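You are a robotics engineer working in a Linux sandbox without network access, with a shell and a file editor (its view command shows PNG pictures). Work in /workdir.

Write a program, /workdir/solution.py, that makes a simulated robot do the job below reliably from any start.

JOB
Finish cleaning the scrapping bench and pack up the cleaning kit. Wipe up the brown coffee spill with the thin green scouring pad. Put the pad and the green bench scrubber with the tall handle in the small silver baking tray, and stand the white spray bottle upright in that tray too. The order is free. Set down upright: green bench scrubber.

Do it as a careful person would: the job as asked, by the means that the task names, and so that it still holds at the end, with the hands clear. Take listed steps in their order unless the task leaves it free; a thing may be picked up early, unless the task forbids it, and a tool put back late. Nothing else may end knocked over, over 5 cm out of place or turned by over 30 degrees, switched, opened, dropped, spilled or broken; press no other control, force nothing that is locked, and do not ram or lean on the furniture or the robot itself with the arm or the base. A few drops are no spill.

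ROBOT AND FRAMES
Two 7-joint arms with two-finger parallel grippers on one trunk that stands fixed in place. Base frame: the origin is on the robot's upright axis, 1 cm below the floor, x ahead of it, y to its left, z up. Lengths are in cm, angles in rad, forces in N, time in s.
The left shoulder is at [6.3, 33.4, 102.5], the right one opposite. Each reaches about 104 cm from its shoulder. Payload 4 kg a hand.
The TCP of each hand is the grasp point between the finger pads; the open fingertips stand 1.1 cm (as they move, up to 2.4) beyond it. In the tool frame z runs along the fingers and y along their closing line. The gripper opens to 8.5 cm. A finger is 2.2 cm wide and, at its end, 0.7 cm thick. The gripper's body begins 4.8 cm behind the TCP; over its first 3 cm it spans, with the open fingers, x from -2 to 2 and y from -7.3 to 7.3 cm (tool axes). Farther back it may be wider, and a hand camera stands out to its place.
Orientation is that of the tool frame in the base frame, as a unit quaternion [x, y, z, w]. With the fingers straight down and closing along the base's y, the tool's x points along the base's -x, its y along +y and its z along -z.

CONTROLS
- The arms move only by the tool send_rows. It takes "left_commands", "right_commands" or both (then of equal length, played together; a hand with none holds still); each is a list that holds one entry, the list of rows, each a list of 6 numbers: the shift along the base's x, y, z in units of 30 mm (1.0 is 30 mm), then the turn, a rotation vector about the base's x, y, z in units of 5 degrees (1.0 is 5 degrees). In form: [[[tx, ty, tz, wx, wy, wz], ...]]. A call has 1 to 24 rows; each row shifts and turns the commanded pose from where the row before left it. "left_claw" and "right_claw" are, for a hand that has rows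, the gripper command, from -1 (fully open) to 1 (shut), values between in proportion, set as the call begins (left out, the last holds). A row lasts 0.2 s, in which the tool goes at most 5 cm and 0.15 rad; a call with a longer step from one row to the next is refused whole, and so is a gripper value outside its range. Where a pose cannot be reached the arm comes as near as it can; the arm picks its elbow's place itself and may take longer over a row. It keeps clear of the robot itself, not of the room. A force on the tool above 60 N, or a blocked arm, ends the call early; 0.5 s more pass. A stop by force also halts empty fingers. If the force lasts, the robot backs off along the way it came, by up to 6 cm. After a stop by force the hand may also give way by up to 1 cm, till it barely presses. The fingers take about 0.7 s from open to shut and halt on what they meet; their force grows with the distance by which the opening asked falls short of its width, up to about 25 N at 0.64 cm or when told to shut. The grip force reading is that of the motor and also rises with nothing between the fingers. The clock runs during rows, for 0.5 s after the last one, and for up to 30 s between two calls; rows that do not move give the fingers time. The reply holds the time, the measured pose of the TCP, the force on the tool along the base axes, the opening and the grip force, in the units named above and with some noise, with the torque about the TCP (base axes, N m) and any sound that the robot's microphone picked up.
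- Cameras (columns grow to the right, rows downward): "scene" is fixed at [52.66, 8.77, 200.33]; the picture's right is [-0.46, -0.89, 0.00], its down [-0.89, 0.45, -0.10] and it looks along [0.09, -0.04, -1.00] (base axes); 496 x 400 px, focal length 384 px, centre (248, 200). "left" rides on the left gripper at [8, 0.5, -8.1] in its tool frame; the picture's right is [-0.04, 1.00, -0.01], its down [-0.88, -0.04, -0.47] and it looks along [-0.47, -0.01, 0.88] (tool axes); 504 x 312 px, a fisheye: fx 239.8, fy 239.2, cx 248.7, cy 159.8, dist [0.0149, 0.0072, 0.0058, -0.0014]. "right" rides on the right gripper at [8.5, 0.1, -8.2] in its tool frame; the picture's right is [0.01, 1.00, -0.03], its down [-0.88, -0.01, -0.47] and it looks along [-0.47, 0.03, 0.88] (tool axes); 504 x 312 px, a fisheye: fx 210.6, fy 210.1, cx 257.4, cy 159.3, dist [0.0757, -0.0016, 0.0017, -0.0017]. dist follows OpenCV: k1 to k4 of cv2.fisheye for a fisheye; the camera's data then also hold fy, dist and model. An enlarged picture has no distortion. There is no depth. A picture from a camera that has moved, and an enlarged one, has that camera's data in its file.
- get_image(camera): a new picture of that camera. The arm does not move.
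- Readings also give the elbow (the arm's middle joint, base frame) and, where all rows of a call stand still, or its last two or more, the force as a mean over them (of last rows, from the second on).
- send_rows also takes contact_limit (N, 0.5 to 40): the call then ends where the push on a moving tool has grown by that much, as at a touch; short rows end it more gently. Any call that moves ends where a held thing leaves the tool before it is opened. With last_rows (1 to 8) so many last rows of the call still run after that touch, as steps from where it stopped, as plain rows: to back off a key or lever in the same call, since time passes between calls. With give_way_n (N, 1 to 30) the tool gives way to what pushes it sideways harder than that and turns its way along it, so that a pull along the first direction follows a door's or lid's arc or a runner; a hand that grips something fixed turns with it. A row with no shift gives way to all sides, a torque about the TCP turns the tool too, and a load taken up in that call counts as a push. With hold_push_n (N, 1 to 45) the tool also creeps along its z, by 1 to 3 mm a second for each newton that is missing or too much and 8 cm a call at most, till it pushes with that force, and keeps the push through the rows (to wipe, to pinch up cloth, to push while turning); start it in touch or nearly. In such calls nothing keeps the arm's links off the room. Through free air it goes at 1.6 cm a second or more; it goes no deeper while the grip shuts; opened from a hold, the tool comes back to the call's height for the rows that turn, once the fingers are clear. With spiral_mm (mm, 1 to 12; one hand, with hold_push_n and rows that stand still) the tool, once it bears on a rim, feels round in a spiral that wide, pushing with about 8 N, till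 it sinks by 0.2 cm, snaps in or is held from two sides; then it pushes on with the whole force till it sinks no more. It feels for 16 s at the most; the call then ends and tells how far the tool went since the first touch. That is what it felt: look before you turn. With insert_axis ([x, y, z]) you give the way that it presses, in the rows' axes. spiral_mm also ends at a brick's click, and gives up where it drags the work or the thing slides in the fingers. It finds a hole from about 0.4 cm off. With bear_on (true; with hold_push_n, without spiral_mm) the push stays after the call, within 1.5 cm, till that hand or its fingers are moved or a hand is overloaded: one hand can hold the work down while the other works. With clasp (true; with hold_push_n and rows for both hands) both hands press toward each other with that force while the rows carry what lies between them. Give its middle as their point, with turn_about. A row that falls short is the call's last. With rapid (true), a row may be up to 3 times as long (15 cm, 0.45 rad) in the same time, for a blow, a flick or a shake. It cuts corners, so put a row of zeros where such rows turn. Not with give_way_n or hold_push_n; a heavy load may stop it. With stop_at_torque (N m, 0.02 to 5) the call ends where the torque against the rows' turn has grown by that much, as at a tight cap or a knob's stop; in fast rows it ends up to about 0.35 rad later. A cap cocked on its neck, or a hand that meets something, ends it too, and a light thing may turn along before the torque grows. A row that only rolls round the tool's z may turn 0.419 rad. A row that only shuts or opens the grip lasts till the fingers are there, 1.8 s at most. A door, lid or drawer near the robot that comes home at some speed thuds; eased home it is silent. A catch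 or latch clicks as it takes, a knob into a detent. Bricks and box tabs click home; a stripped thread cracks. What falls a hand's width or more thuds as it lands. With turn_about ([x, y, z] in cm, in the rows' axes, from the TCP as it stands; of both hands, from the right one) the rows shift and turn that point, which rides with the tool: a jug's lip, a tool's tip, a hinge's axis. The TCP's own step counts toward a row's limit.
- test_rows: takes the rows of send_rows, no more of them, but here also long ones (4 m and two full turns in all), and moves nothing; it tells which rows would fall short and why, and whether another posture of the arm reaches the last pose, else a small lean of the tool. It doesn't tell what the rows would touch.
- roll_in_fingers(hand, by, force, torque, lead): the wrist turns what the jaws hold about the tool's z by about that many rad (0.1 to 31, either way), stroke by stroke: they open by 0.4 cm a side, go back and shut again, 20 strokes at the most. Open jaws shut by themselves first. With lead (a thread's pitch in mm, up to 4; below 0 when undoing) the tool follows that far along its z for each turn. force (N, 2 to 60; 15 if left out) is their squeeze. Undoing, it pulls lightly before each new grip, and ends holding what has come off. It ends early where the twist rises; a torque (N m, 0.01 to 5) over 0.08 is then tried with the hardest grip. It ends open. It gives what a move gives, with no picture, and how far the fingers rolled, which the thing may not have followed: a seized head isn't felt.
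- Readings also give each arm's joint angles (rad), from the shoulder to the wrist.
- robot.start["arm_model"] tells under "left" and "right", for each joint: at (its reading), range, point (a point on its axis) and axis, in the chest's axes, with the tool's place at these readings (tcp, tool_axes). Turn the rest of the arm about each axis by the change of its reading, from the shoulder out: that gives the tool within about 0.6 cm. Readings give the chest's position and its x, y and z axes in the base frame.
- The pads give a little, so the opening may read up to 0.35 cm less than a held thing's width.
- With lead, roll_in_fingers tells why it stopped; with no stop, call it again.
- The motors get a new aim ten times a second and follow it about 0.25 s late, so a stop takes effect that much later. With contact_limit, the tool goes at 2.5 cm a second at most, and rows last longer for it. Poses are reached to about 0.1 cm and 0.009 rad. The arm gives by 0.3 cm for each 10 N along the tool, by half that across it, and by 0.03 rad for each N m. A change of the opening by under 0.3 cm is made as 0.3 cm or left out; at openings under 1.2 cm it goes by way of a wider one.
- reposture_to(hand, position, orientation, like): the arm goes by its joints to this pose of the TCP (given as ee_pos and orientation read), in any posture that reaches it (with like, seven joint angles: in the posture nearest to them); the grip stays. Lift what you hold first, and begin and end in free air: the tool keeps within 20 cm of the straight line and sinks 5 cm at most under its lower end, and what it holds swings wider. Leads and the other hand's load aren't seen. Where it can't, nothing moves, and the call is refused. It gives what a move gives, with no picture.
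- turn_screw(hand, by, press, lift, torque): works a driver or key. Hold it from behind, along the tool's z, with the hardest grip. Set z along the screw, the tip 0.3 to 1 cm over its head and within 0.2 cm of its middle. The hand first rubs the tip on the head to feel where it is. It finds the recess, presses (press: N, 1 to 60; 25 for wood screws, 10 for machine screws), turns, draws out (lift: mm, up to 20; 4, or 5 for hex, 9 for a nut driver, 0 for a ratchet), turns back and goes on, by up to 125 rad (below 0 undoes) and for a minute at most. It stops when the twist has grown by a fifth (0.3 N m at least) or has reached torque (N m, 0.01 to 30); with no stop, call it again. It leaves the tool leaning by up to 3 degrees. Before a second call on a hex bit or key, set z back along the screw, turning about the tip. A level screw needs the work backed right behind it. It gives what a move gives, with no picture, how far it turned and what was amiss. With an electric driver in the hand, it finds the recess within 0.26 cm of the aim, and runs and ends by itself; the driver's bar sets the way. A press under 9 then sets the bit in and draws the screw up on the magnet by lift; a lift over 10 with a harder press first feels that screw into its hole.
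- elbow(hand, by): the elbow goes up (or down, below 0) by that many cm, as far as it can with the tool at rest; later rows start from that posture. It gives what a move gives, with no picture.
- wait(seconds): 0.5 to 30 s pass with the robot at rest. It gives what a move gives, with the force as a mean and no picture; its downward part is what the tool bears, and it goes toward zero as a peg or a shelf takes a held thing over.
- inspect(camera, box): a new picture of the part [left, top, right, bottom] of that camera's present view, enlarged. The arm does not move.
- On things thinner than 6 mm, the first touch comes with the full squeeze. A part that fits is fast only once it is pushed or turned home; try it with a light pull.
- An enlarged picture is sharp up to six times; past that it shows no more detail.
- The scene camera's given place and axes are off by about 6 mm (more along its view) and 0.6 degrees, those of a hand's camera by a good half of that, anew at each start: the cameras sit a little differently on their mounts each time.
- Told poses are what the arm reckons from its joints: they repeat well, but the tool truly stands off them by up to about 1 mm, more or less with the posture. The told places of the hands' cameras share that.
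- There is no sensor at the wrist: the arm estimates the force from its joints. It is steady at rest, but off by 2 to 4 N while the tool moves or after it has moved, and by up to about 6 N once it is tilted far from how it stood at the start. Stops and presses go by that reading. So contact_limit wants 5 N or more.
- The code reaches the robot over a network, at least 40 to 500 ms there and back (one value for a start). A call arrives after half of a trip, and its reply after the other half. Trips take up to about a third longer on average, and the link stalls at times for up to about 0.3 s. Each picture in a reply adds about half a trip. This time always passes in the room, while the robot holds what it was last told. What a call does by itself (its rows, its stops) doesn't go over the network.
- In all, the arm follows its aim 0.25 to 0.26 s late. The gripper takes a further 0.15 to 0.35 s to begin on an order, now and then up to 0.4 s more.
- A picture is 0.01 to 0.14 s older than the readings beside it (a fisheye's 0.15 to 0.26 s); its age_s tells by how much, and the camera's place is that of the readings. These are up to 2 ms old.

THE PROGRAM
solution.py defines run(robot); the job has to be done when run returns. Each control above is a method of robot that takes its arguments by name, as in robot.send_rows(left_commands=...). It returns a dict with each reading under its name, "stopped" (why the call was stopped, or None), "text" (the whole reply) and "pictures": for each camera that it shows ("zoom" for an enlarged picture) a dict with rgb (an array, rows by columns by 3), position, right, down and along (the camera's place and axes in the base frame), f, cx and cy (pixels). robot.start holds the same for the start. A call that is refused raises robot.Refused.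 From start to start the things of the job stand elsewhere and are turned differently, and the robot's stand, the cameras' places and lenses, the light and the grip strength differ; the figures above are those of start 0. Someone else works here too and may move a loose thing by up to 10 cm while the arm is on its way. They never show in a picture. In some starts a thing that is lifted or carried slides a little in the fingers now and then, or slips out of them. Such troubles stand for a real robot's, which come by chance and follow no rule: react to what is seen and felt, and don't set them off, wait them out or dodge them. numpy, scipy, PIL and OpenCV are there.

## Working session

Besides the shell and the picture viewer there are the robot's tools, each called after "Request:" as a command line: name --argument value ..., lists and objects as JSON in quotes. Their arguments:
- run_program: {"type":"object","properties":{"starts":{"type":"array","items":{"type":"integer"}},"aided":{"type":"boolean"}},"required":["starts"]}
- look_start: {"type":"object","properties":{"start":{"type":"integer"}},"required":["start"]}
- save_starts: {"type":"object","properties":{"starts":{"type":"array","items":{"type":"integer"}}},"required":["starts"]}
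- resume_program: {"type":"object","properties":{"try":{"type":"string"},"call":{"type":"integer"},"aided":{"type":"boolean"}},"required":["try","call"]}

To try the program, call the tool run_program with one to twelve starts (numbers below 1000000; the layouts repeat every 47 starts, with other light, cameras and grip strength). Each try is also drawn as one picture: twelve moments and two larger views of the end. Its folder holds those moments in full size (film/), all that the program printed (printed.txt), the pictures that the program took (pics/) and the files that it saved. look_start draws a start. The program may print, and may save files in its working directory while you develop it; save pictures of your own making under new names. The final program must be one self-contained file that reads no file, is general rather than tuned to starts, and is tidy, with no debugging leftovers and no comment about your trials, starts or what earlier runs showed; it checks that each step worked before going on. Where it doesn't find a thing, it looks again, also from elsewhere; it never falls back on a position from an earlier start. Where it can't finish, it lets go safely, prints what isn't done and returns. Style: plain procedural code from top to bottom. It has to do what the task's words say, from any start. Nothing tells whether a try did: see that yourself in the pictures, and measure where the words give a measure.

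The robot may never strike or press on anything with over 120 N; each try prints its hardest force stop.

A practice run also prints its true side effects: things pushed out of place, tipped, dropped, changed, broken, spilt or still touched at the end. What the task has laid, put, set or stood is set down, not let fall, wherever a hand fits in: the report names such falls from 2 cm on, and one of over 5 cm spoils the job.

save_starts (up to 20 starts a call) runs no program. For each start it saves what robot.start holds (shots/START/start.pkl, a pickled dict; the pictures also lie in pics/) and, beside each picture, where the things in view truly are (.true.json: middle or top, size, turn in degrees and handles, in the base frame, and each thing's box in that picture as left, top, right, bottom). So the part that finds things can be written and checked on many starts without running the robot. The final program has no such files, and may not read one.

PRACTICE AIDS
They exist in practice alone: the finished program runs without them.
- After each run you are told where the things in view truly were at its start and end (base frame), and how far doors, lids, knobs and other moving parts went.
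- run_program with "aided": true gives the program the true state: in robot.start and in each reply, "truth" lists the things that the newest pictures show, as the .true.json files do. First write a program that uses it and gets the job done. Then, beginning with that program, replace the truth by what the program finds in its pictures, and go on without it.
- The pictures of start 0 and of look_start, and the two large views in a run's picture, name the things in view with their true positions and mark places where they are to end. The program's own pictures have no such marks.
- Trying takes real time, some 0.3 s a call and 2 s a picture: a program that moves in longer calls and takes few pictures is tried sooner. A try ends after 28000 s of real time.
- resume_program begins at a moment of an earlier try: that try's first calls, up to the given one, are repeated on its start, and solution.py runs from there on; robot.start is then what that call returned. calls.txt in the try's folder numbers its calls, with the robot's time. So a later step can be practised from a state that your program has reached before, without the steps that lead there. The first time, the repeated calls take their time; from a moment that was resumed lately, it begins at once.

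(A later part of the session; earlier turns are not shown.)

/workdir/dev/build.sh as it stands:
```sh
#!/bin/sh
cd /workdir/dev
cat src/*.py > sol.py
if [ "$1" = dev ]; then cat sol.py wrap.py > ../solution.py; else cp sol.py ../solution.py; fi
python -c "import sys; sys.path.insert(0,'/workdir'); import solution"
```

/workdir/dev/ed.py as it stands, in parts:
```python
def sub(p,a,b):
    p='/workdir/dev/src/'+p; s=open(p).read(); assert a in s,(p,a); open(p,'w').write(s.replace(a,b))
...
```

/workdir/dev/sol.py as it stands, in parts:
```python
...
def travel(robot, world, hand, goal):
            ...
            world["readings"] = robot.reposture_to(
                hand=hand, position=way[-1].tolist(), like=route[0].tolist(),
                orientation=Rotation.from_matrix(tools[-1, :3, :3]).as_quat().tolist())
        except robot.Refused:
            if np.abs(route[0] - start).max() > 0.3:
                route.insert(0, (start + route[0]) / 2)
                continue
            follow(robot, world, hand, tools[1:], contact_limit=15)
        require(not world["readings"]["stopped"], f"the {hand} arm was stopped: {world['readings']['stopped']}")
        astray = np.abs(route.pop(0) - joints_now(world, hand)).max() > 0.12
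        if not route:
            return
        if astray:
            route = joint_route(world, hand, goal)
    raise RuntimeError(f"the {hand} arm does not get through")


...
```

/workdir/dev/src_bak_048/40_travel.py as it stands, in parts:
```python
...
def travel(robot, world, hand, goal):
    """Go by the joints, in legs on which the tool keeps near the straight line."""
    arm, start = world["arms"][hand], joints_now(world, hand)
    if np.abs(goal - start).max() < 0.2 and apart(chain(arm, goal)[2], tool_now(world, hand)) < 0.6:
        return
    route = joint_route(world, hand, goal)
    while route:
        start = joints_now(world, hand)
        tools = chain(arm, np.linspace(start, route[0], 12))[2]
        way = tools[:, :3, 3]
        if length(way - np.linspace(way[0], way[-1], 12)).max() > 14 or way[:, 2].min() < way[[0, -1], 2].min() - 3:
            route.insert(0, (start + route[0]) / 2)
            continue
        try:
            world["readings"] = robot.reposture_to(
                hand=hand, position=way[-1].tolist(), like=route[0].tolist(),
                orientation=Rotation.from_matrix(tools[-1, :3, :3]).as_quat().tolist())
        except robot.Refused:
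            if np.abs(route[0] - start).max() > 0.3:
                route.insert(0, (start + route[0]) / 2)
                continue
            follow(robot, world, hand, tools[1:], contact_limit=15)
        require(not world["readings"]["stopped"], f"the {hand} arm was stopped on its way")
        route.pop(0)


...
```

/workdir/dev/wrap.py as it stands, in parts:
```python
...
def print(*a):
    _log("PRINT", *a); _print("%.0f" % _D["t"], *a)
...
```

```bash
cd /workdir/dev && cat src/65_slide.py src/70_pad.py; cat ed.py; cat ends.py
```

```text
# ---------------------------------------------------------------- sliding the pad

def dense(corners, step):
    """Evenly spaced spots along a line through the corners."""
    corners = np.array(corners)
    marks = np.append(0, np.cumsum(length(np.diff(corners, axis=0) * (1, 1, 0.1)) + 1e-6))
    spaced = np.linspace(0, marks[-1], int(marks[-1] / step) + 2)
    return np.column_stack([np.interp(spaced, marks, values) for values in corners.T])


def pad_tightness(world, spots):
    """The cost of how near the pad comes, at these spots, to other things and to the bench's edge."""
    depth = offsets_from(world["poses"]["bench"], spots)[..., 0]
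    cost = unease(depth - 1.0, 4.0) + unease(60 - depth - FEET["pad"][0], 2.0)
    cost += unease(foot_gap("pad", spots, "tray", spot_of(world["poses"]["tray"])), 5.0)
    return cost + sum(unease(foot_gap("pad", spots, name, spot_of(world["poses"][name])), 9.0) for name in TALL)


def pad_route(world, goals, costs):
    """The corners of a clear way for the pad to one of the goal spots, or None. It turns only while it slides.

    It does not squeeze past a tall thing, since that can be set aside.
    """
    start = spot_of(world["poses"]["pad"])
    chosen = np.resize(cheapest(costs + length((goals - start)[:, :2]) / 5, 80), 240)
    goals = np.column_stack([goals[chosen, :2], start[2] + wrap(goals[chosen, 2] - start[2], 180), costs[chosen]])

    def cost_of(routes):
        legs, turns = length(np.diff(routes[..., :2], axis=1)), np.abs(np.diff(routes[..., 2], axis=1))
        tight = pad_tightness(world, np.linspace(routes[:, :-1, :3], routes[:, 1:, :3], 24, axis=2))
        each = legs * (1 + tight.mean(2)) / 5 + turns / 25 + np.maximum(turns - 3 - 2.2 * legs, 0) / 2
        return each.sum(1) + worsening(tight.reshape(len(routes), -1)).max(1) + routes[:, -1, 3]

    spread = np.outer((0, 1, 1, 0), (8, 8, 20, 0))
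    routes = np.linspace(np.append(start, 0), goals, 4, axis=1)
    routes[80:] += 1.5 * spread * RANDOM.standard_normal(routes[80:].shape)
    corners = improve(cost_of, routes, spread, rounds=20, keep=60)[0][0, :, :3]
    way = dense(corners, 0.5)
    squeeze = worsening(np.maximum(pad_tightness(world, way), 4.0))
    beside = np.min([foot_gap("pad", way, name, spot_of(world["poses"][name])) for name in TALL], axis=0) < 5
    return corners if np.all(squeeze < np.where(beside, 2 + 2 * world["troubles"], 12)) else None


def fingers_on_pad(pad, tools, width):
    """Where the middle between the fingertips is, and how far the outer one lies inside the pad's rim."""
    tips = placed(tools, [(0, side * (width / 2 + 0.5), fingertip(width)) for side in (-1, 1)])
    tips = tips - np.sign(tools[:, None, 2, :1].round(1)) * 1.1 * tools[:, None, :3, 0]
    return tips.mean(1), (FEET["pad"] - np.abs(offsets_from(pad, tips))).min((1, 2))


def sliding_costs(world, hand, joints, tools, width, route):
    """For fingers that rest on the pad: for how many spots of its route they can stay, and at what mean cost."""
    motions = on_bench(world, route) @ np.linalg.inv(on_bench(world, route[0]))
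    costs = along(world, hand, joints, motions @ tools[:, None], width, ["pad", "bench"])[1]
    middles = placed(motions, fingers_on_pad(world["poses"]["pad"], tools, width)[0]).swapaxes(0, 1)
    borne = offsets_from(world["poses"]["bench"], middles)[..., 0] > 1.3
    usable = np.cumprod((costs < 18) & borne, axis=1)
    return usable.sum(1), (costs * usable).sum(1) / np.maximum(usable.sum(1), 1)


def plan_press(world, route):
    """The best way to put two fingertips on the pad for its route, or None."""
    pad, plans = world["poses"]["pad"], []
    places = np.array([(0, 0), (2.5, 0), (-2.5, 0), (0, 2.2), (0, -2.2)])
    azimuth, pitch, place = combinations(np.arange(0, 360, 15), (33, 40, 50, 62, 75, 90), np.arange(len(places)))
    points = placed(pad, np.column_stack([places[place], np.full(len(place), PAD_THICKNESS)]))
    for hand, width in zip(*combinations(HANDS, (8.0, 4.5))):
        tools = frame(rotation=aim(spot_of(pad)[2] + azimuth, pitch))
        tools = shifted(tools, points - fingers_on_pad(pad, tools, width)[0])
        liking = ((90 - pitch) / 35) ** 2 + 0.7 * length(places[place]) + (8 - width) * (0.3 + np.ptp(route[:, 2]) / 40)
        fitting = np.flatnonzero(fingers_on_pad(pad, tools, width)[1] > 1.6)
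        joints, costs = stance(world, hand, shifted(tools[fitting], HOVER * UP), width, ["pad"])
        costs += liking[fitting] + np.abs(joints - joints_now(world, hand)).max(1) + chance(world, len(costs)) / 3
        chosen = cheapest(costs, 100)
        if len(chosen):
            tools = tools[fitting[chosen]]
            lasts, mean = sliding_costs(world, hand, joints[chosen], tools, width, route)
            totals = costs[chosen] + mean + 10 * (1 - lasts / len(route)) + BLOCKED * (lasts < 2)
            plans += [{"cost": totals[best], "hand": str(hand), "width": width, "joints": joints[chosen[best]],
                       "tool": tools[best], "lasts": lasts[best]} for best in cheapest(totals, 1)]
    return best_plan(plans)


def press_pad(robot, world, plan):
    """Put the fingertips on the pad, if it still lies where the plan had it."""
    hand, before = plan["hand"], world["poses"]["pad"]
    lift_fingers(robot, world)
    set_jaws(robot, world, hand, plan["width"])
    reach_out(robot, world, hand, plan["joints"])
    require(look(robot, world, "pad", FEET), "the pad is out of sight")
    tool = shifted(plan["tool"], (world["poses"]["pad"] - before)[:3, 3])
    if apart(tool, plan["tool"]) < 2 and fingers_on_pad(world["poses"]["pad"], tool[None], plan["width"])[1][0] > 1.2:
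        world["pressing"] = hand
        touch_down(robot, world, hand, tool, 6)
        require(look(robot, world, "pad", cameras=("scene", hand)), "the pad is out of sight")


def hold_lasts(world, route):
    """For how many spots of the pad's route the fingers can stay on it as they are."""
    hand = world["pressing"]
    if hand:
        tools, width = tool_now(world, hand)[None], opening(world, hand)
        if fingers_on_pad(world["poses"]["pad"], tools, width)[1][0] > 1.0:
            return sliding_costs(world, hand, joints_now(world, hand)[None], tools, width, route)[0][0]
    return 0


def drag(robot, world, corners):
    """Slide the pad along the first stretch of a way, less far where it is tight; tells whether a hand has room."""
    route = dense(corners, 3.0)
    if hold_lasts(world, route) < min(len(route), 3):
        plan = plan_press(world, route)
        if plan is None:
            return False
        press_pad(robot, world, plan)
    hand, lasts = world["pressing"], hold_lasts(world, route)
    if lasts < 2 or length((spot_of(world["poses"]["pad"]) - route[0])[:2]) > 2:
        return True
    spots = dense(route[:lasts], SLIDE_STEP)
    poses = on_bench(world, spots[np.cumsum(1 + pad_tightness(world, spots).clip(0, 4) / 4) < STROKE / SLIDE_STEP])
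    path, before = poses[1:] @ np.linalg.inv(poses[0]) @ tool_now(world, hand), world["poses"]["pad"]
    follow(robot, world, hand, path)
    world["poses"]["pad"] = expected = poses[-1] @ np.linalg.inv(poses[0]) @ before
    require(look(robot, world, "pad", cameras=("scene", hand)), "the pad is out of sight")
    if length((world["poses"]["pad"] - expected)[:2, 3]) > 0.3 + 0.3 * length((expected - before)[:2, 3]):
        lift_fingers(robot, world)
    return True


def slide_pad(robot, world, places, tolerance):
    """Slide the pad to one of the places, stroke by stroke; what stands in its way is set aside."""
    poses, costs = places(world, "pad")
    for _ in range(16):
        goals, spot = spot_of(poses), spot_of(world["poses"]["pad"])
        require(np.any(costs < BLOCKED), "there is no place to slide the pad to")
        near = (length((goals - spot)[:, :2]) < tolerance) & (np.abs(wrap(goals[:, 2] - spot[2], 180)) < 8)
        if np.any(near & (costs < costs.min() + 25)):
            return
        corners = pad_route(world, goals, costs)
        if corners is None or not drag(robot, world, corners):
            way = dense([spot, goals[costs.argmin()]] if corners is None else corners, 3.0)
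            gaps = {name: foot_gap("pad", way, name, spot_of(world["poses"][name])).min() for name in TALL}
            set_aside(robot, world, sorted(TALL, key=gaps.get))
            poses, costs = places(world, "pad")
    raise RuntimeError("the pad does not follow the fingers")


def over_spill(world, name):
    """Poses at which the pad covers the spill, and their costs."""
    offsets = np.column_stack(combinations(np.arange(-4, 5, 2), np.arange(-4, 5, 2), np.arange(0, 180, 15)))
    spots = (world["spill"].min(0) + world["spill"].max(0)) / 2 + offsets
    poses = on_bench(world, spots)
    bare = (np.abs(placed(np.linalg.inv(poses), world["spill"])[..., :2]) - FEET[name]).max((1, 2))
    return poses, 6 * np.maximum(bare + 1.0, 0) ** 2 + length(offsets[:, :2]) / 2 + pad_tightness(world, spots)


def wipe_spill(robot, world):
    """Rub the pad to and fro over the spill, then draw it off so that the cameras see what is left."""
    slide_pad(robot, world, over_spill, 1.3)
    middle = spot_of(world["poses"]["pad"])
    rubs = middle + np.linspace(1, 0, 9)[:, None, None] * RUBBING @ turn("z", middle[2]).T
    roomy = pad_tightness(world, rubs) < max(pad_tightness(world, middle), 5.0) + 0.1
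    corners = rubs[roomy.argmax(0), np.arange(len(RUBBING))]
    for way in (corners[:3], corners[3:]):
        spot = spot_of(world["poses"]["pad"])
        way[:, 2] = spot[2] + wrap(middle[2] - spot[2], 180)
        require(drag(robot, world, np.vstack([spot, way])), "no hand has room to rub")
    slide_pad(robot, world, edge_places, 0.6)


# ---------------------------------------------------------------- putting the pad in the tray

def pinch_grip(roll):
    """The tool's pose in the pad's frame when the jaws hold one end of it by its faces."""
    return frame((1.0 - FEET["pad"][0], 0, PAD_THICKNESS / 2), aim(0, 0, roll))


def before_pinch(tools):
    """The poses behind and above those of a pinch, from which the hand's camera sees the pad's top."""
    return shifted(backed(tools, 6.0), 8 * UP)


def laying_path(roll):
    """Tool poses in the laid pad's frame: its far edge comes down, then the lower finger lets its near edge down."""
    def sloping(slope):
        return frame((FEET["pad"][0], 0, 0), turn("y", slope)) @ frame((-FEET["pad"][0], 0, 0))

    slope = np.linspace(50, 7, 16)
    pitch, under = np.interp(slope, (7, 28), (60, 50)), np.interp(slope, (7, 50), (1.3, 3.3))
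    rotation, lifted_side = aim(0, pitch, roll), aim(0, pitch)[:, :, 0]
    near_edge = placed(sloping(slope[:, None]), [(-FEET["pad"][0], 0, 0)])[:, 0]
    ahead = (under - fingertip(LAYING_WIDTH))[:, None] * rotation[:, :, 2]
    letting = near_edge + ahead + LAYING_WIDTH / 2 * lifted_side
    touching, out = sloping(50) @ pinch_grip(roll), frame(letting[-1] + (-1.5, 0, 0.3), rotation[-1])
    return np.array([shifted(touching, HOVER * UP), touching, *frame(letting, rotation), out, shifted(out, (-1, 0, 6))])


def plan_laying(world, hand, roll, places):
    """The cost, the joint angles over it and the pose of the best of the places to lay the pad at."""
    poses, costs = places
    require(len(poses), "the tray has no room for the pad")
    paths = poses[:, None] @ laying_path(roll)[[0, 1, 7, 12, 17, 18, 19]]
    joints, _ = stance(world, hand, paths[:, 0], LAYING_WIDTH, ["pad"])
    costs = costs + along(world, hand, joints, paths, LAYING_WIDTH, ["pad", "bench"])[1].max(1)
    best = np.argmin(costs + 2 * bool(world["load"]) * np.abs(joints - joints_now(world, hand)).max(1))
    return {"cost": costs[best], "joints": joints[best], "pose": poses[best]}


def plan_pinches(world, poses):
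    """For each pose of the pad at the bench's edge, the best way to pinch it there."""
    places, options = tray_places(world, "pad"), []
    for hand, roll in zip(*combinations(HANDS, (90, -90))):
        tools = poses @ pinch_grip(roll)
        joints, costs = stance(world, hand, before_pinch(tools), PINCH_WIDTH)
        paths = np.stack([backed(tools, 6.0), tools, shifted(tools, 10 * UP)], 1)
        costs += along(world, hand, joints, paths, PINCH_WIDTH, ["pad"])[1].max(1) + chance(world, len(costs))
        laying = plan_laying(world, hand, roll, places)
        costs += laying["cost"] + 2 * np.abs(laying["joints"] - joints).max(1)
        options.append([{"cost": cost, "hand": str(hand), "roll": roll, "joints": angles}
                        for cost, angles in zip(costs, joints)])
    return [best_plan(plans) for plans in zip(*options)]


def edge_places(world, name):
    """Poses at which one end of the pad juts out over the bench's edge, and their costs.

    A pose costs more out of the scene camera's view, and where the pad cannot be pinched at one next to it
    or, if that is near, at its own.
    """
    slants = np.arange(-30, 31, 10)
    poses, present = on_edge_grid(world, PAD_BEHIND_EDGE, slants, 3), pad_from_edge(world)
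    own, *costs = [plan["cost"] for plan in plan_pinches(world, np.concatenate([[present], poses]))]
    costs = np.reshape(costs, (-1, len(slants)))
    costs = costs + np.minimum(ndimage.maximum_filter(costs, 3), BLOCKED) / 100 + (slants / 20) ** 2
    costs = costs.ravel() + BLOCKED * (own >= BLOCKED) * (apart(poses, present) < 2.5)
    unseen = ~in_scene(world, placed(poses, world["models"][name]["skin"]))
    return poses, costs + pad_tightness(world, spot_of(poses)) + 10 * unseen.mean(1)


def pad_from_edge(world):
    """The pad's pose, taken with its x away from the bench's edge."""
    pad = world["poses"]["pad"]
    return pad @ frame(rotation=turn("z", 180 * (pad[:3, 0] @ world["poses"]["bench"][:3, 0] < 0)))


def pinch_pad(robot, world):
    """Take the pad by the end that juts out, and lift it in over the bench."""
    plan = plan_pinches(world, pad_from_edge(world)[None])[0]
    require(plan["cost"] < BLOCKED, "no hand can pinch the pad")
    hand, grip = plan["hand"], pinch_grip(plan["roll"])
    lift_fingers(robot, world)
    set_jaws(robot, world, hand, PINCH_WIDTH)
    reach_out(robot, world, hand, plan["joints"])
    require(look(robot, world, "pad"), "the pad is out of sight")
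    tool = pad_from_edge(world) @ grip
    require(apart(before_pinch(tool), tool_now(world, hand)) < 2.5, "the pad has moved")
    move(robot, world, hand, backed(tool, 6.0), step=1.0)
    move(robot, world, hand, backed(tool, 2.5), step=1.0)
    move(robot, world, hand, tool, step=0.5, contact_limit=9)
    if not shut_on(robot, world, hand, "pad", pad_from_edge(world)):
        set_jaws(robot, world, hand, PINCH_WIDTH)
        move(robot, world, hand, backed(tool, 6.0))
        raise RuntimeError("the jaws missed the pad")
    world["load"]["roll"] = plan["roll"]
    move(robot, world, hand, shifted(tool_now(world, hand), 9 * UP), step=1.0)
    move(robot, world, hand, shifted(backed(tool_now(world, hand), -4.0), UP))


def lay_pad(robot, world):
    """Lay the pinched pad down in the tray."""
    load, hand = world["load"], world["load"]["hand"]
    for attempt in range(4):
        require(holding(world), "the pad slipped out of the fingers")
        look(robot, world, "pad", FEET)
        plan = plan_laying(world, hand, load["roll"], tray_places(world, "pad"))
        require(plan["cost"] < BLOCKED, "the hand has no room to lay the pad down")
        path = plan["pose"] @ laying_path(load["roll"])
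        if apart(path[0], tool_now(world, hand)) < 2.5:
            break
        require(attempt < 3, "the pad does not come to rest over its place")
        travel(robot, world, hand, plan["joints"])
    off_grip = np.linalg.inv(pinch_grip(load["roll"])) @ load["grip"]
    move(robot, world, hand, path[0] @ off_grip, step=1.0)
    move(robot, world, hand, shifted(path[1] @ off_grip, 0.1 * UP), step=0.5, contact_limit=8)
    world["load"], world["poses"]["pad"] = {}, plan["pose"]
    follow(robot, world, hand, between(tool_now(world, hand), path[2] @ off_grip, 4), LAYING_WIDTH)
    follow(robot, world, hand, path[3:-2] @ between(off_grip, frame(), len(path) - 5))
    move(robot, world, hand, path[-2], step=0.4)
    move(robot, world, hand, path[-1], step=1.0)


def off_rim(world):
    """The shift that takes the pad off the tray's rim, to the side where its middle is; None if it is not on it."""
    pad, tray = world["poses"]["pad"], world["poses"]["tray"]
    middle, gaps = offsets_from(tray, spot_of(pad)), wall_gaps(world, "pad", spot_of(pad))
    if over_tray(world, pad):
        axis, gap, side = gaps.argmin(), gaps.min(), -1
    else:
        axis, side = np.argmax(np.abs(middle) - TRAY_ROOM), 1
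        gap = foot_gap("pad", spot_of(pad), "tray", spot_of(tray))
    if gap > (1.0 if lean(pad) > LEVEL else -0.8):
        return None
    return (2.5 - gap) * side * np.sign(middle[axis]) * tray[:3, axis]


def plan_nudge(world, goal, height):
    """How two fingertips, so high over the bench, best push the pad toward a goal spot by its edge; or None."""
    spot, plans = spot_of(world["poses"]["pad"]), []
    pad, goal = on_bench(world, [spot, (*goal[:2], spot[2] + wrap(goal[2] - spot[2], 180))], height)
    toward = 90 * np.round(bearing(offsets_from(pad, spot_of(goal))) / 90)
    pitch, roll = combinations((90, 78, 66, 56), (0, 180))
    tools = (frame(-extent("pad", np.zeros(3), toward) * heading(toward), aim(toward + 180, pitch))
             @ frame((1.1, 0, -fingertip(CLEAR_WIDTH)), turn("z", roll[:, None])))
    behind = shifted(pad, -(1.0 + height / 2) * heading(spot[2] + toward))
    paths = np.array([shifted(behind, HOVER * UP), behind, pad, *between(pad, goal, 2)]) @ tools[:, None]
    for hand in HANDS:
        joints, costs = stance(world, hand, paths[:, 0], CLEAR_WIDTH)
        spared = ["pad", "bench"] + ["tray"] * (height > TRAY_HEIGHT)
        costs += along(world, hand, joints, paths, CLEAR_WIDTH, spared)[1].max(1) + (90 - pitch) / 10
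        plans += [{"cost": costs[best] + apart(pad, goal), "hand": hand, "joints": joints[best], "path": paths[best]}
                  for best in cheapest(costs, 1)]
    return best_plan(plans)


def nudge_pad(robot, world, goals, height):
    """Push the pad toward one of the goal spots by its edge: pressing on it would drag the light tray along."""
    plan, before = best_plan([plan_nudge(world, goal, height) for goal in goals]), world["poses"]["pad"]
    if plan is None:
        set_aside(robot, world, sorted(TALL, key=lambda name: length((world["poses"][name] - before)[:3, 3])))
        return
    set_jaws(robot, world, plan["hand"], CLEAR_WIDTH)
    reach_out(robot, world, plan["hand"], plan["joints"])
    require(look(robot, world, "pad", FEET), "the pad is out of sight")
    require(length((world["poses"]["pad"] - before)[:2, 3]) < 2, "the pad has moved")
    for tool in plan["path"][1:]:
        if not move(robot, world, plan["hand"], tool, step=0.5, contact_limit=7):
            break
    move(robot, world, plan["hand"], shifted(tool_now(world, plan["hand"]), HOVER * UP), step=1.0)


def pack_pad(robot, world):
    """Bring the pad on toward a place in the tray that leaves room for the other things."""
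    pad, shift, (poses, costs) = world["poses"]["pad"], off_rim(world), tray_places(world, "pad")
    if shift is not None:
        nudge_pad(robot, world, [spot_of(pad) + shift], TRAY_HEIGHT + 0.35)
    elif over_tray(world, pad) or not len(poses):
        nudge_pad(robot, world, spot_of(poses)[costs < costs.min(initial=BLOCKED) + 25], TRAY_FLOOR + 0.3)
    else:
        slide_pad(robot, world, edge_places, 0.8)
        pinch_pad(robot, world)
        lay_pad(robot, world)
def sub(p,a,b):
    p='/workdir/dev/src/'+p; s=open(p).read(); assert a in s,(p,a); open(p,'w').write(s.replace(a,b))
def cut(p,a,b,new):
    p='/workdir/dev/src/'+p; s=open(p).read(); i=s.index(a); j=s.index(b,i+1) if b else len(s); open(p,'w').write(s[:i]+new+s[j:])
"""ends.py batch: first and last scene picture of each run, with the spill's place enlarged."""
import sys,glob,cv2,numpy as np
from scipy import ndimage
tiles=[]
for d in sorted(glob.glob(f'/workdir/runs/{sys.argv[1]}_*'),key=lambda s:int(s.split('start')[1])):
    f=sorted(glob.glob(d+'/film/*.png')); a,b=cv2.imread(f[0]),cv2.imread(f[-1])
    h=cv2.cvtColor(a,cv2.COLOR_BGR2HSV).astype(int); m=(h[...,0]>4)&(h[...,0]<22)&(h[...,1]>175)&(h[...,2]>25)
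    l,n=ndimage.label(ndimage.binary_opening(m,iterations=1)); k=np.argmax(ndimage.sum(m,l,np.arange(1,n+1)))+1 if n else 0; y,x=map(int,ndimage.center_of_mass(l==k))
    crop=lambda im:cv2.resize(cv2.getRectSubPix(im,(64,64),(x,y)),(120,120),interpolation=cv2.INTER_CUBIC)
    t=np.hstack([cv2.resize(b,(298,240),interpolation=cv2.INTER_AREA),np.vstack([crop(a),crop(b)])]); cv2.putText(t,d.split('start')[1],(3,16),0,.55,(0,255,255),2); tiles.append(t)
tiles+=[tiles[0]*0]*(-len(tiles)%3)
cv2.imwrite('/tmp/v.png',np.vstack([np.hstack(tiles[i:i+3]) for i in range(0,len(tiles),3)]))
```

```bash
cd /workdir/dev && python - <<'E'
from ed import *
sub('40_travel.py','''f"the {hand} arm was stopped: {world['readings']['stopped']}")''','''f"the {hand} arm was stopped on its way")''')
import glob,re
for p in sorted(glob.glob('src/*.py')):
    s=open(p).read().strip('\n')+'\n'
    if p.endswith('05_shapes.py'): s='\n'+s
    elif not p.endswith('00_head.py'): s='\n\n'+s
    open(p,'w').write(s)
E
./build.sh && awk 'length>120' sol.py; python -m pyflakes sol.py 2>&1 | head; python -m pycodestyle --max-line-length=120 sol.py 2>&1 | head; grep -n "^# ----" -B3 sol.py | head -60; wc sol.py; cmp sol.py ../solution.py
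```

```text
python3.13: No module named pyflakes
python3.13: No module named pycodestyle
131-           "brown": (25, 30, 0.3, 0.6)}
132-
133-
134:# ---------------------------------------------------------------- geometry
--
218-    return turn("ZYZ", angles)
219-
220-
221:# ---------------------------------------------------------------- arm kinematics
--
310-    return np.stack(trail, 1), np.stack(slacks, 1)
311-
312-
313:# ---------------------------------------------------------------- readings and straight moves
--
360-    return opening(world, hand)
361-
362-
363:# ---------------------------------------------------------------- keeping clear
--
470-    return guesses[order], costs[order]
471-
472-
473:# ---------------------------------------------------------------- travel through free air
--
592-        set_jaws(robot, world, hand, max(opening(world, hand), CLEAR_WIDTH))
593-
594-
595:# ---------------------------------------------------------------- cameras
--
673-    return ~np.isnan(sample(view, eye, view["maps"]["light"], points)) & ~hidden(world, eye, points, things)
674-
675-
676:# ---------------------------------------------------------------- finding the things
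--
834-    return on_bench(world, [*spots, spots[0] + 180 * UP]) @ resting
835-
836-
837:# ---------------------------------------------------------------- finding the bench, the tray and the spill
--
935-    return GRID[patches == amounts.argmax()] if amounts.max() > 5 else None
936-
937-
938:# ---------------------------------------------------------------- looking
--
1052-    return missing
1053-
1054-
1055:# ---------------------------------------------------------------- where things can stand
--
1163-    return np.concatenate([poses, on_bench(world, spots)]), np.append(costs, near_costs)
1164-
1165-
1166:# ---------------------------------------------------------------- planning to carry the scrubber and the bottle
--
1396-    return best_plan(plans)
1397-
1398-
1399:# ---------------------------------------------------------------- carrying the scrubber and the bottle
--
  2084  13468 109473 sol.py
```

```bash
cd /workdir/dev && python - <<'E'
import ast,re
s=open('sol.py').read(); t=ast.parse(s)
names=[n.name for n in t.body if isinstance(n,ast.FunctionDef)]+[x.id for n in t.body if isinstance(n,ast.Assign) for x in n.targets if isinstance(x,ast.Name)]
for n in names:
    if len(re.findall(r'\b'+n+r'\b',s))<2: print('unused',n)
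print(max(len(l) for l in s.split('\n')))
# unused locals / args
for f in ast.walk(t):
    if isinstance(f,ast.FunctionDef):
        st={x.id for x in ast.walk(f) if isinstance(x,ast.Name) and isinstance(x.ctx,ast.Store)}|{a.arg for a in f.args.args}
        ld={x.id for x in ast.walk(f) if isinstance(x,ast.Name) and isinstance(x.ctx,ast.Load)}
        u=st-ld-{'_'}
        if u: print(f.name,u)
E
awk 'length>120{print FNR": "$0}' sol.py; grep -nE "open\(|pickle|truth|debug|TODO" sol.py; cp sol.py final_053.py; cp -r src src_bak_053
```

```text
unused run
120
```

Request:
run_program --starts '[9400,9404,9408,9412,9416,9420,9424,9428,9432,9436,9440,9444]'

```text
start 9400: the program ran to its end; ended at 400 s after 198 calls; force stops 0; side effects: none; picture: runs/053_start9400/film.png
truly, at the start (base frame, cm): scouring pad middle [84.2, -5.9, 92.5], turned 164.0 degrees; baking tray middle [62.2, 25.4, 93.0], turned 24.0 degrees; bench scrubber middle [90.3, 11.6, 102.2], turned 59.0 degrees; sanitiser bottle middle [83.4, -25.4, 105.5], turned -67.0 degrees
truly, at the end (base frame, cm): scouring pad middle [66.0, 31.6, 92.9], turned -156.0 degrees; baking tray middle [62.2, 25.4, 93.0], turned 24.0 degrees; bench scrubber middle [55.0, 22.2, 102.6], turned 114.0 degrees; sanitiser bottle middle [70.2, 23.0, 105.9], turned 24.0 degrees; sanitiser bottle trigger middle [66.9, 21.6, 114.9], turned to -0.0 degrees (shut 0.0, open 20.0)
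truly, parts that move: sanitiser bottle trigger turns from 0 (shut) to 20 (open) degrees: -0 at the start, -0 to -0 on the way, -0 at the end; mug cupboard right door turns from 0 (shut) to 105 (open) degrees: 0 at the start, 0 to 0 on the way, 0 at the end
Done: the spill is wiped up and the kit stands in the tray.

start 9404: the program ran to its end; ended at 354 s after 203 calls; force stops 0; side effects: none; picture: runs/053_start9404/film.png
truly, at the start (base frame, cm): scouring pad middle [81.5, -12.7, 92.8], turned 112.0 degrees; baking tray middle [65.8, 24.0, 93.4], turned 52.0 degrees; bench scrubber middle [95.6, 23.7, 102.5], turned -118.0 degrees; sanitiser bottle middle [91.4, -30.4, 105.9], turned -92.0 degrees
truly, at the end (base frame, cm): scouring pad middle [65.9, 30.9, 93.2], turned -128.0 degrees; baking tray middle [65.8, 24.0, 93.4], turned 53.0 degrees; bench scrubber middle [72.2, 23.2, 102.9], turned -127.0 degrees; sanitiser bottle middle [57.6, 18.3, 106.3], turned -37.0 degrees; sanitiser bottle trigger middle [54.7, 20.5, 115.3], turned to -0.0 degrees (shut 0.0, open 20.0)
truly, parts that move: sanitiser bottle trigger turns from 0 (shut) to 20 (open) degrees: -0 at the start, -0 to -0 on the way, -0 at the end; mug cupboard right door turns from 0 (shut) to 105 (open) degrees: 0 at the start, 0 to 0 on the way, 0 at the end
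Done: the spill is wiped up and the kit stands in the tray.

start 9408: the program ran to its end; ended at 524 s after 278 calls; force stops 0; side effects: none; picture: runs/053_start9408/film.png
truly, at the start (base frame, cm): scouring pad middle [73.2, -11.5, 92.6], turned 147.0 degrees; baking tray middle [61.4, 14.1, 93.1], turned 168.0 degrees; bench scrubber middle [73.3, 35.0, 102.3], turned -145.0 degrees; sanitiser bottle middle [94.1, -36.8, 105.6], turned -157.0 degrees
truly, at the end (base frame, cm): scouring pad middle [65.9, 9.3, 93.0], turned 168.0 degrees; baking tray middle [61.4, 14.1, 93.1], turned 168.0 degrees; bench scrubber middle [53.2, 15.8, 102.7], turned -101.0 degrees; sanitiser bottle middle [69.3, 18.5, 106.0], turned 169.0 degrees; sanitiser bottle trigger middle [72.9, 17.7, 115.0], turned to -0.0 degrees (shut 0.0, open 20.0)
truly, parts that move: sanitiser bottle trigger turns from 0 (shut) to 20 (open) degrees: -0 at the start, -0 to -0 on the way, -0 at the end; rinse tap lever turns from 0 (shut) to 60 (open) degrees: -0 at the start, -0 to -0 on the way, -0 at the end
Trouble: the bottle is not where it was
Trouble: the bottle is not where it was
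Done: the spill is wiped up and the kit stands in the tray.

start 9412: the program ran to its end; ended at 557 s after 263 calls; force stops 0; side effects: none; picture: runs/053_start9412/film.png
truly, at the start (base frame, cm): scouring pad middle [83.2, -41.8, 92.4], turned -173.0 degrees; baking tray middle [85.2, 3.9, 93.0], turned -133.0 degrees; bench scrubber middle [93.1, -25.1, 102.1], turned 42.0 degrees; sanitiser bottle middle [69.7, -76.9, 105.5], turned 56.0 degrees
truly, at the end (base frame, cm): scouring pad middle [80.5, -3.3, 92.8], turned 137.0 degrees; baking tray middle [85.2, 3.8, 93.0], turned -133.0 degrees; bench scrubber middle [91.1, 10.3, 102.5], turned 136.0 degrees; sanitiser bottle middle [83.6, 5.6, 105.9], turned 137.0 degrees; sanitiser bottle trigger middle [86.2, 3.1, 114.9], turned to -0.0 degrees (shut 0.0, open 20.0)
truly, parts that move: sanitiser bottle trigger turns from 0 (shut) to 20 (open) degrees: -0 at the start, -0 to -0 on the way, -0 at the end; rinse tap lever turns from 0 (shut) to 60 (open) degrees: -0 at the start, -0 to -0 on the way, -0 at the end
Done: the spill is wiped up and the kit stands in the tray.

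start 9416: the program ran to its end; ended at 398 s after 219 calls; force stops 0; side effects: none; picture: runs/053_start9416/film.png
truly, at the start (base frame, cm): scouring pad middle [49.6, -62.8, 92.2], turned -173.0 degrees; baking tray middle [54.8, -34.0, 92.8], turned -47.0 degrees; bench scrubber middle [94.1, -39.5, 101.9], turned -58.0 degrees; sanitiser bottle middle [54.1, -90.5, 105.2], turned 116.0 degrees
truly, at the end (base frame, cm): scouring pad middle [61.7, -35.2, 92.6], turned 133.0 degrees; baking tray middle [54.8, -34.0, 92.8], turned -47.0 degrees; bench scrubber middle [49.6, -28.4, 102.3], turned -137.0 degrees; sanitiser bottle middle [55.2, -42.7, 105.6], turned 133.0 degrees; mug middle [48.2, -79.6, 151.5], turned 162.0 degrees
truly, parts that move: sanitiser bottle trigger turns from 0 (shut) to 20 (open) degrees: -0 at the start, -0 to -0 on the way, -0 at the end; cloth cupboard left door turns from 0 (shut) to 105 (open) degrees: 0 at the start, 0 to 0 on the way, 0 at the end; cloth cupboard right door turns from 0 (shut) to 105 (open) degrees: 15.5 at the start, 15.5 to 15.5 on the way, 15.5 at the end; mug cupboard left door turns from 0 (shut) to 105 (open) degrees: 0 at the start, 0 to 0 on the way, 0 at the end; rinse tap lever turns from 0 (shut) to 60 (open) degrees: -0 at the start, -0 to -0 on the way, -0 at the end
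Done: the spill is wiped up and the kit stands in the tray.

start 9420: the program ran to its end; ended at 809 s after 447 calls; force stops 0; side effects: none; picture: runs/053_start9420/film.png
truly, at the start (base frame, cm): scouring pad middle [77.3, -8.5, 93.0], turned 146.0 degrees; baking tray middle [63.6, 30.6, 93.5], turned -74.0 degrees; bench scrubber middle [87.9, 45.9, 102.7], turned -110.0 degrees; sanitiser bottle middle [93.7, 8.1, 106.0], turned 178.0 degrees
truly, at the end (base frame, cm): scouring pad middle [61.4, 23.9, 93.4], turned 105.0 degrees; baking tray middle [63.6, 30.6, 93.5], turned -74.0 degrees; bench scrubber middle [61.1, 38.2, 103.1], turned -164.0 degrees; sanitiser bottle middle [71.5, 25.0, 106.4], turned -74.0 degrees; sanitiser bottle trigger middle [70.4, 28.5, 115.4], turned to -0.0 degrees (shut 0.0, open 20.0)
truly, parts that move: sanitiser bottle trigger turns from 0 (shut) to 20 (open) degrees: -0 at the start, -0 to -0 on the way, -0 at the end; mug cupboard left door turns from 0 (shut) to 105 (open) degrees: 0 at the start, 0 to 0 on the way, 0 at the end; mug cupboard right door turns from 0 (shut) to 105 (open) degrees: 9.2 at the start, 9.2 to 9.2 on the way, 9.2 at the end
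Trouble: the left arm was stopped on its way
Trouble: the left arm was stopped on its way
Trouble: the left arm was stopped on its way
Trouble: the left arm was stopped on its way
Done: the spill is wiped up and the kit stands in the tray.

start 9424: the program ran to its end; ended at 441 s after 251 calls; force stops 0; side effects: none; picture: runs/053_start9424/film.png
truly, at the start (base frame, cm): scouring pad middle [82.9, -3.6, 92.2], turned 114.0 degrees; baking tray middle [52.5, 29.3, 92.8], turned -19.0 degrees; bench scrubber middle [85.2, 27.5, 101.9], turned 91.0 degrees; sanitiser bottle middle [99.8, -11.4, 105.3], turned -137.0 degrees
truly, at the end (base frame, cm): scouring pad middle [56.6, 23.6, 92.6], turned 161.0 degrees; baking tray middle [52.5, 29.3, 92.8], turned -19.0 degrees; bench scrubber middle [45.0, 31.9, 102.3], turned 71.0 degrees; sanitiser bottle middle [60.4, 32.3, 105.7], turned 159.0 degrees
truly, parts that move: sanitiser bottle trigger turns from 0 (shut) to 20 (open) degrees: -0 at the start, -0 to -0 on the way, -0 at the end; cloth cupboard right door turns from 0 (shut) to 105 (open) degrees: 0 at the start, 0 to 0 on the way, 0 at the end
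Done: the spill is wiped up and the kit stands in the tray.

start 9428: the program ran to its end; ended at 599 s after 295 calls; force stops 0; side effects: none; picture: runs/053_start9428/film.png
truly, at the start (base frame, cm): scouring pad middle [90.6, 14.9, 92.1], turned -26.0 degrees; baking tray middle [58.4, 23.4, 92.6], turned 1.0 degrees; bench scrubber middle [67.4, 54.2, 101.8], turned 79.0 degrees; sanitiser bottle middle [99.4, -17.7, 105.1], turned -11.0 degrees
truly, at the end (base frame, cm): scouring pad middle [64.2, 19.3, 92.5], turned 1.0 degrees; baking tray middle [58.4, 23.4, 92.6], turned 1.0 degrees; bench scrubber middle [50.6, 23.3, 102.2], turned 92.0 degrees; sanitiser bottle middle [65.2, 29.2, 105.5], turned -179.0 degrees; sanitiser bottle trigger middle [68.9, 29.2, 114.5], turned to -0.0 degrees (shut 0.0, open 20.0)
truly, parts that move: mug cupboard right door turns from 0 (shut) to 105 (open) degrees: 11.3 at the start, 11.3 to 11.3 on the way, 11.3 at the end; sanitiser bottle trigger turns from 0 (shut) to 20 (open) degrees: -0 at the start, -0 to -0 on the way, -0 at the end
Done: the spill is wiped up and the kit stands in the tray.

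start 9432: the program ran to its end; ended at 397 s after 198 calls; force stops 0; side effects: none; picture: runs/053_start9432/film.png
truly, at the start (base frame, cm): scouring pad middle [86.2, 9.7, 92.7], turned 160.0 degrees; baking tray middle [57.8, 29.7, 93.2], turned 81.0 degrees; bench scrubber middle [88.4, 32.6, 102.4], turned 175.0 degrees; sanitiser bottle middle [98.6, -8.2, 105.7], turned 19.0 degrees
truly, at the end (base frame, cm): scouring pad middle [54.7, 36.4, 93.0], turned -98.0 degrees; baking tray middle [57.9, 29.7, 93.2], turned 81.0 degrees; bench scrubber middle [56.6, 22.1, 102.8], turned 171.0 degrees; sanitiser bottle middle [64.2, 35.1, 106.1], turned 81.0 degrees; sanitiser bottle trigger middle [63.6, 31.5, 115.1], turned to -0.0 degrees (shut 0.0, open 20.0)
truly, parts that move: sanitiser bottle trigger turns from 0 (shut) to 20 (open) degrees: -0 at the start, -0 to -0 on the way, -0 at the end
Done: the spill is wiped up and the kit stands in the tray.

start 9436: the program ran to its end; ended at 461 s after 257 calls; force stops 0; side effects: none; picture: runs/053_start9436/film.png
truly, at the start (base frame, cm): scouring pad middle [84.4, 17.2, 92.8], turned 141.0 degrees; baking tray middle [56.5, 20.0, 93.4], turned -169.0 degrees; bench scrubber middle [81.9, -6.7, 102.5], turned -131.0 degrees; sanitiser bottle middle [75.4, 48.3, 105.9], turned 40.0 degrees; sanitiser bottle trigger middle [72.6, 45.9, 114.9], turned to -0.0 degrees (shut 0.0, open 20.0)
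truly, at the end (base frame, cm): scouring pad middle [61.2, 24.9, 93.2], turned -169.0 degrees; baking tray middle [56.5, 20.0, 93.4], turned -169.0 degrees; bench scrubber middle [48.2, 18.5, 102.9], turned -80.0 degrees; sanitiser bottle middle [63.8, 15.4, 106.3], turned 10.0 degrees; sanitiser bottle trigger middle [60.2, 14.8, 115.3], turned to -0.0 degrees (shut 0.0, open 20.0)
truly, parts that move: sanitiser bottle trigger turns from 0 (shut) to 20 (open) degrees: -0 at the start, -0 to -0 on the way, -0 at the end; mug cupboard right door turns from 0 (shut) to 105 (open) degrees: 0 at the start, 0 to 0 on the way, 0 at the end
Done: the spill is wiped up and the kit stands in the tray.

start 9440: the program ran to its end; ended at 392 s after 212 calls; force stops 0; side effects: none; picture: runs/053_start9440/film.png
truly, at the start (base frame, cm): scouring pad middle [77.4, -16.4, 93.3], turned 34.0 degrees; baking tray middle [69.1, 20.0, 93.8], turned 174.0 degrees; bench scrubber middle [73.4, 43.9, 103.0], turned 148.0 degrees; sanitiser bottle middle [98.1, 5.3, 106.3], turned 91.0 degrees
truly, at the end (base frame, cm): scouring pad middle [75.4, 23.5, 93.7], turned -6.0 degrees; baking tray middle [69.1, 20.0, 93.8], turned 174.0 degrees; bench scrubber middle [61.2, 20.7, 103.4], turned 84.0 degrees; sanitiser bottle middle [75.3, 14.0, 106.7], turned 174.0 degrees; sanitiser bottle trigger middle [78.9, 13.6, 115.8], turned to -0.0 degrees (shut 0.0, open 20.0)
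truly, parts that move: sanitiser bottle trigger turns from 0 (shut) to 20 (open) degrees: -0 at the start, -0 to -0 on the way, -0 at the end; mug cupboard left door turns from 0 (shut) to 105 (open) degrees: 19 at the start, 19 to 19 on the way, 19 at the end; mug cupboard right door turns from 0 (shut) to 105 (open) degrees: 0 at the start, 0 to 0 on the way, 0 at the end
Done: the spill is wiped up and the kit stands in the tray.

start 9444: the program ran to its end; ended at 478 s after 237 calls; force stops 0; side effects: none; picture: runs/053_start9444/film.png
truly, at the start (base frame, cm): scouring pad middle [87.3, 13.9, 91.7], turned -134.0 degrees; baking tray middle [60.2, 21.0, 92.3], turned 83.0 degrees; bench scrubber middle [81.8, 45.2, 101.4], turned 2.0 degrees; sanitiser bottle middle [83.9, -26.7, 104.8], turned -144.0 degrees
truly, at the end (base frame, cm): scouring pad middle [64.9, 26.2, 92.1], turned -97.0 degrees; baking tray middle [60.2, 21.0, 92.3], turned 83.0 degrees; bench scrubber middle [59.3, 13.3, 101.8], turned -7.0 degrees; sanitiser bottle middle [55.6, 28.6, 105.2], turned -97.0 degrees; sanitiser bottle trigger middle [56.0, 32.2, 114.2], turned to -0.0 degrees (shut 0.0, open 20.0)
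truly, parts that move: sanitiser bottle trigger turns from 0 (shut) to 20 (open) degrees: -0 at the start, -0 to -0 on the way, -0 at the end; mug cupboard right door turns from 0 (shut) to 105 (open) degrees: 0 at the start, 0 to 0 on the way, 0 at the end
Done: the spill is wiped up and the kit stands in the tray.
```

```bash
cd /workdir/dev && python ends.py 053; ls ../runs/053_start9420; grep -n -i "stop" ../runs/053_start9420/calls.txt | cut -c1-300 | head -40
```

```text
calls.txt
film
film.png
pics
printed.txt
solution.py
```

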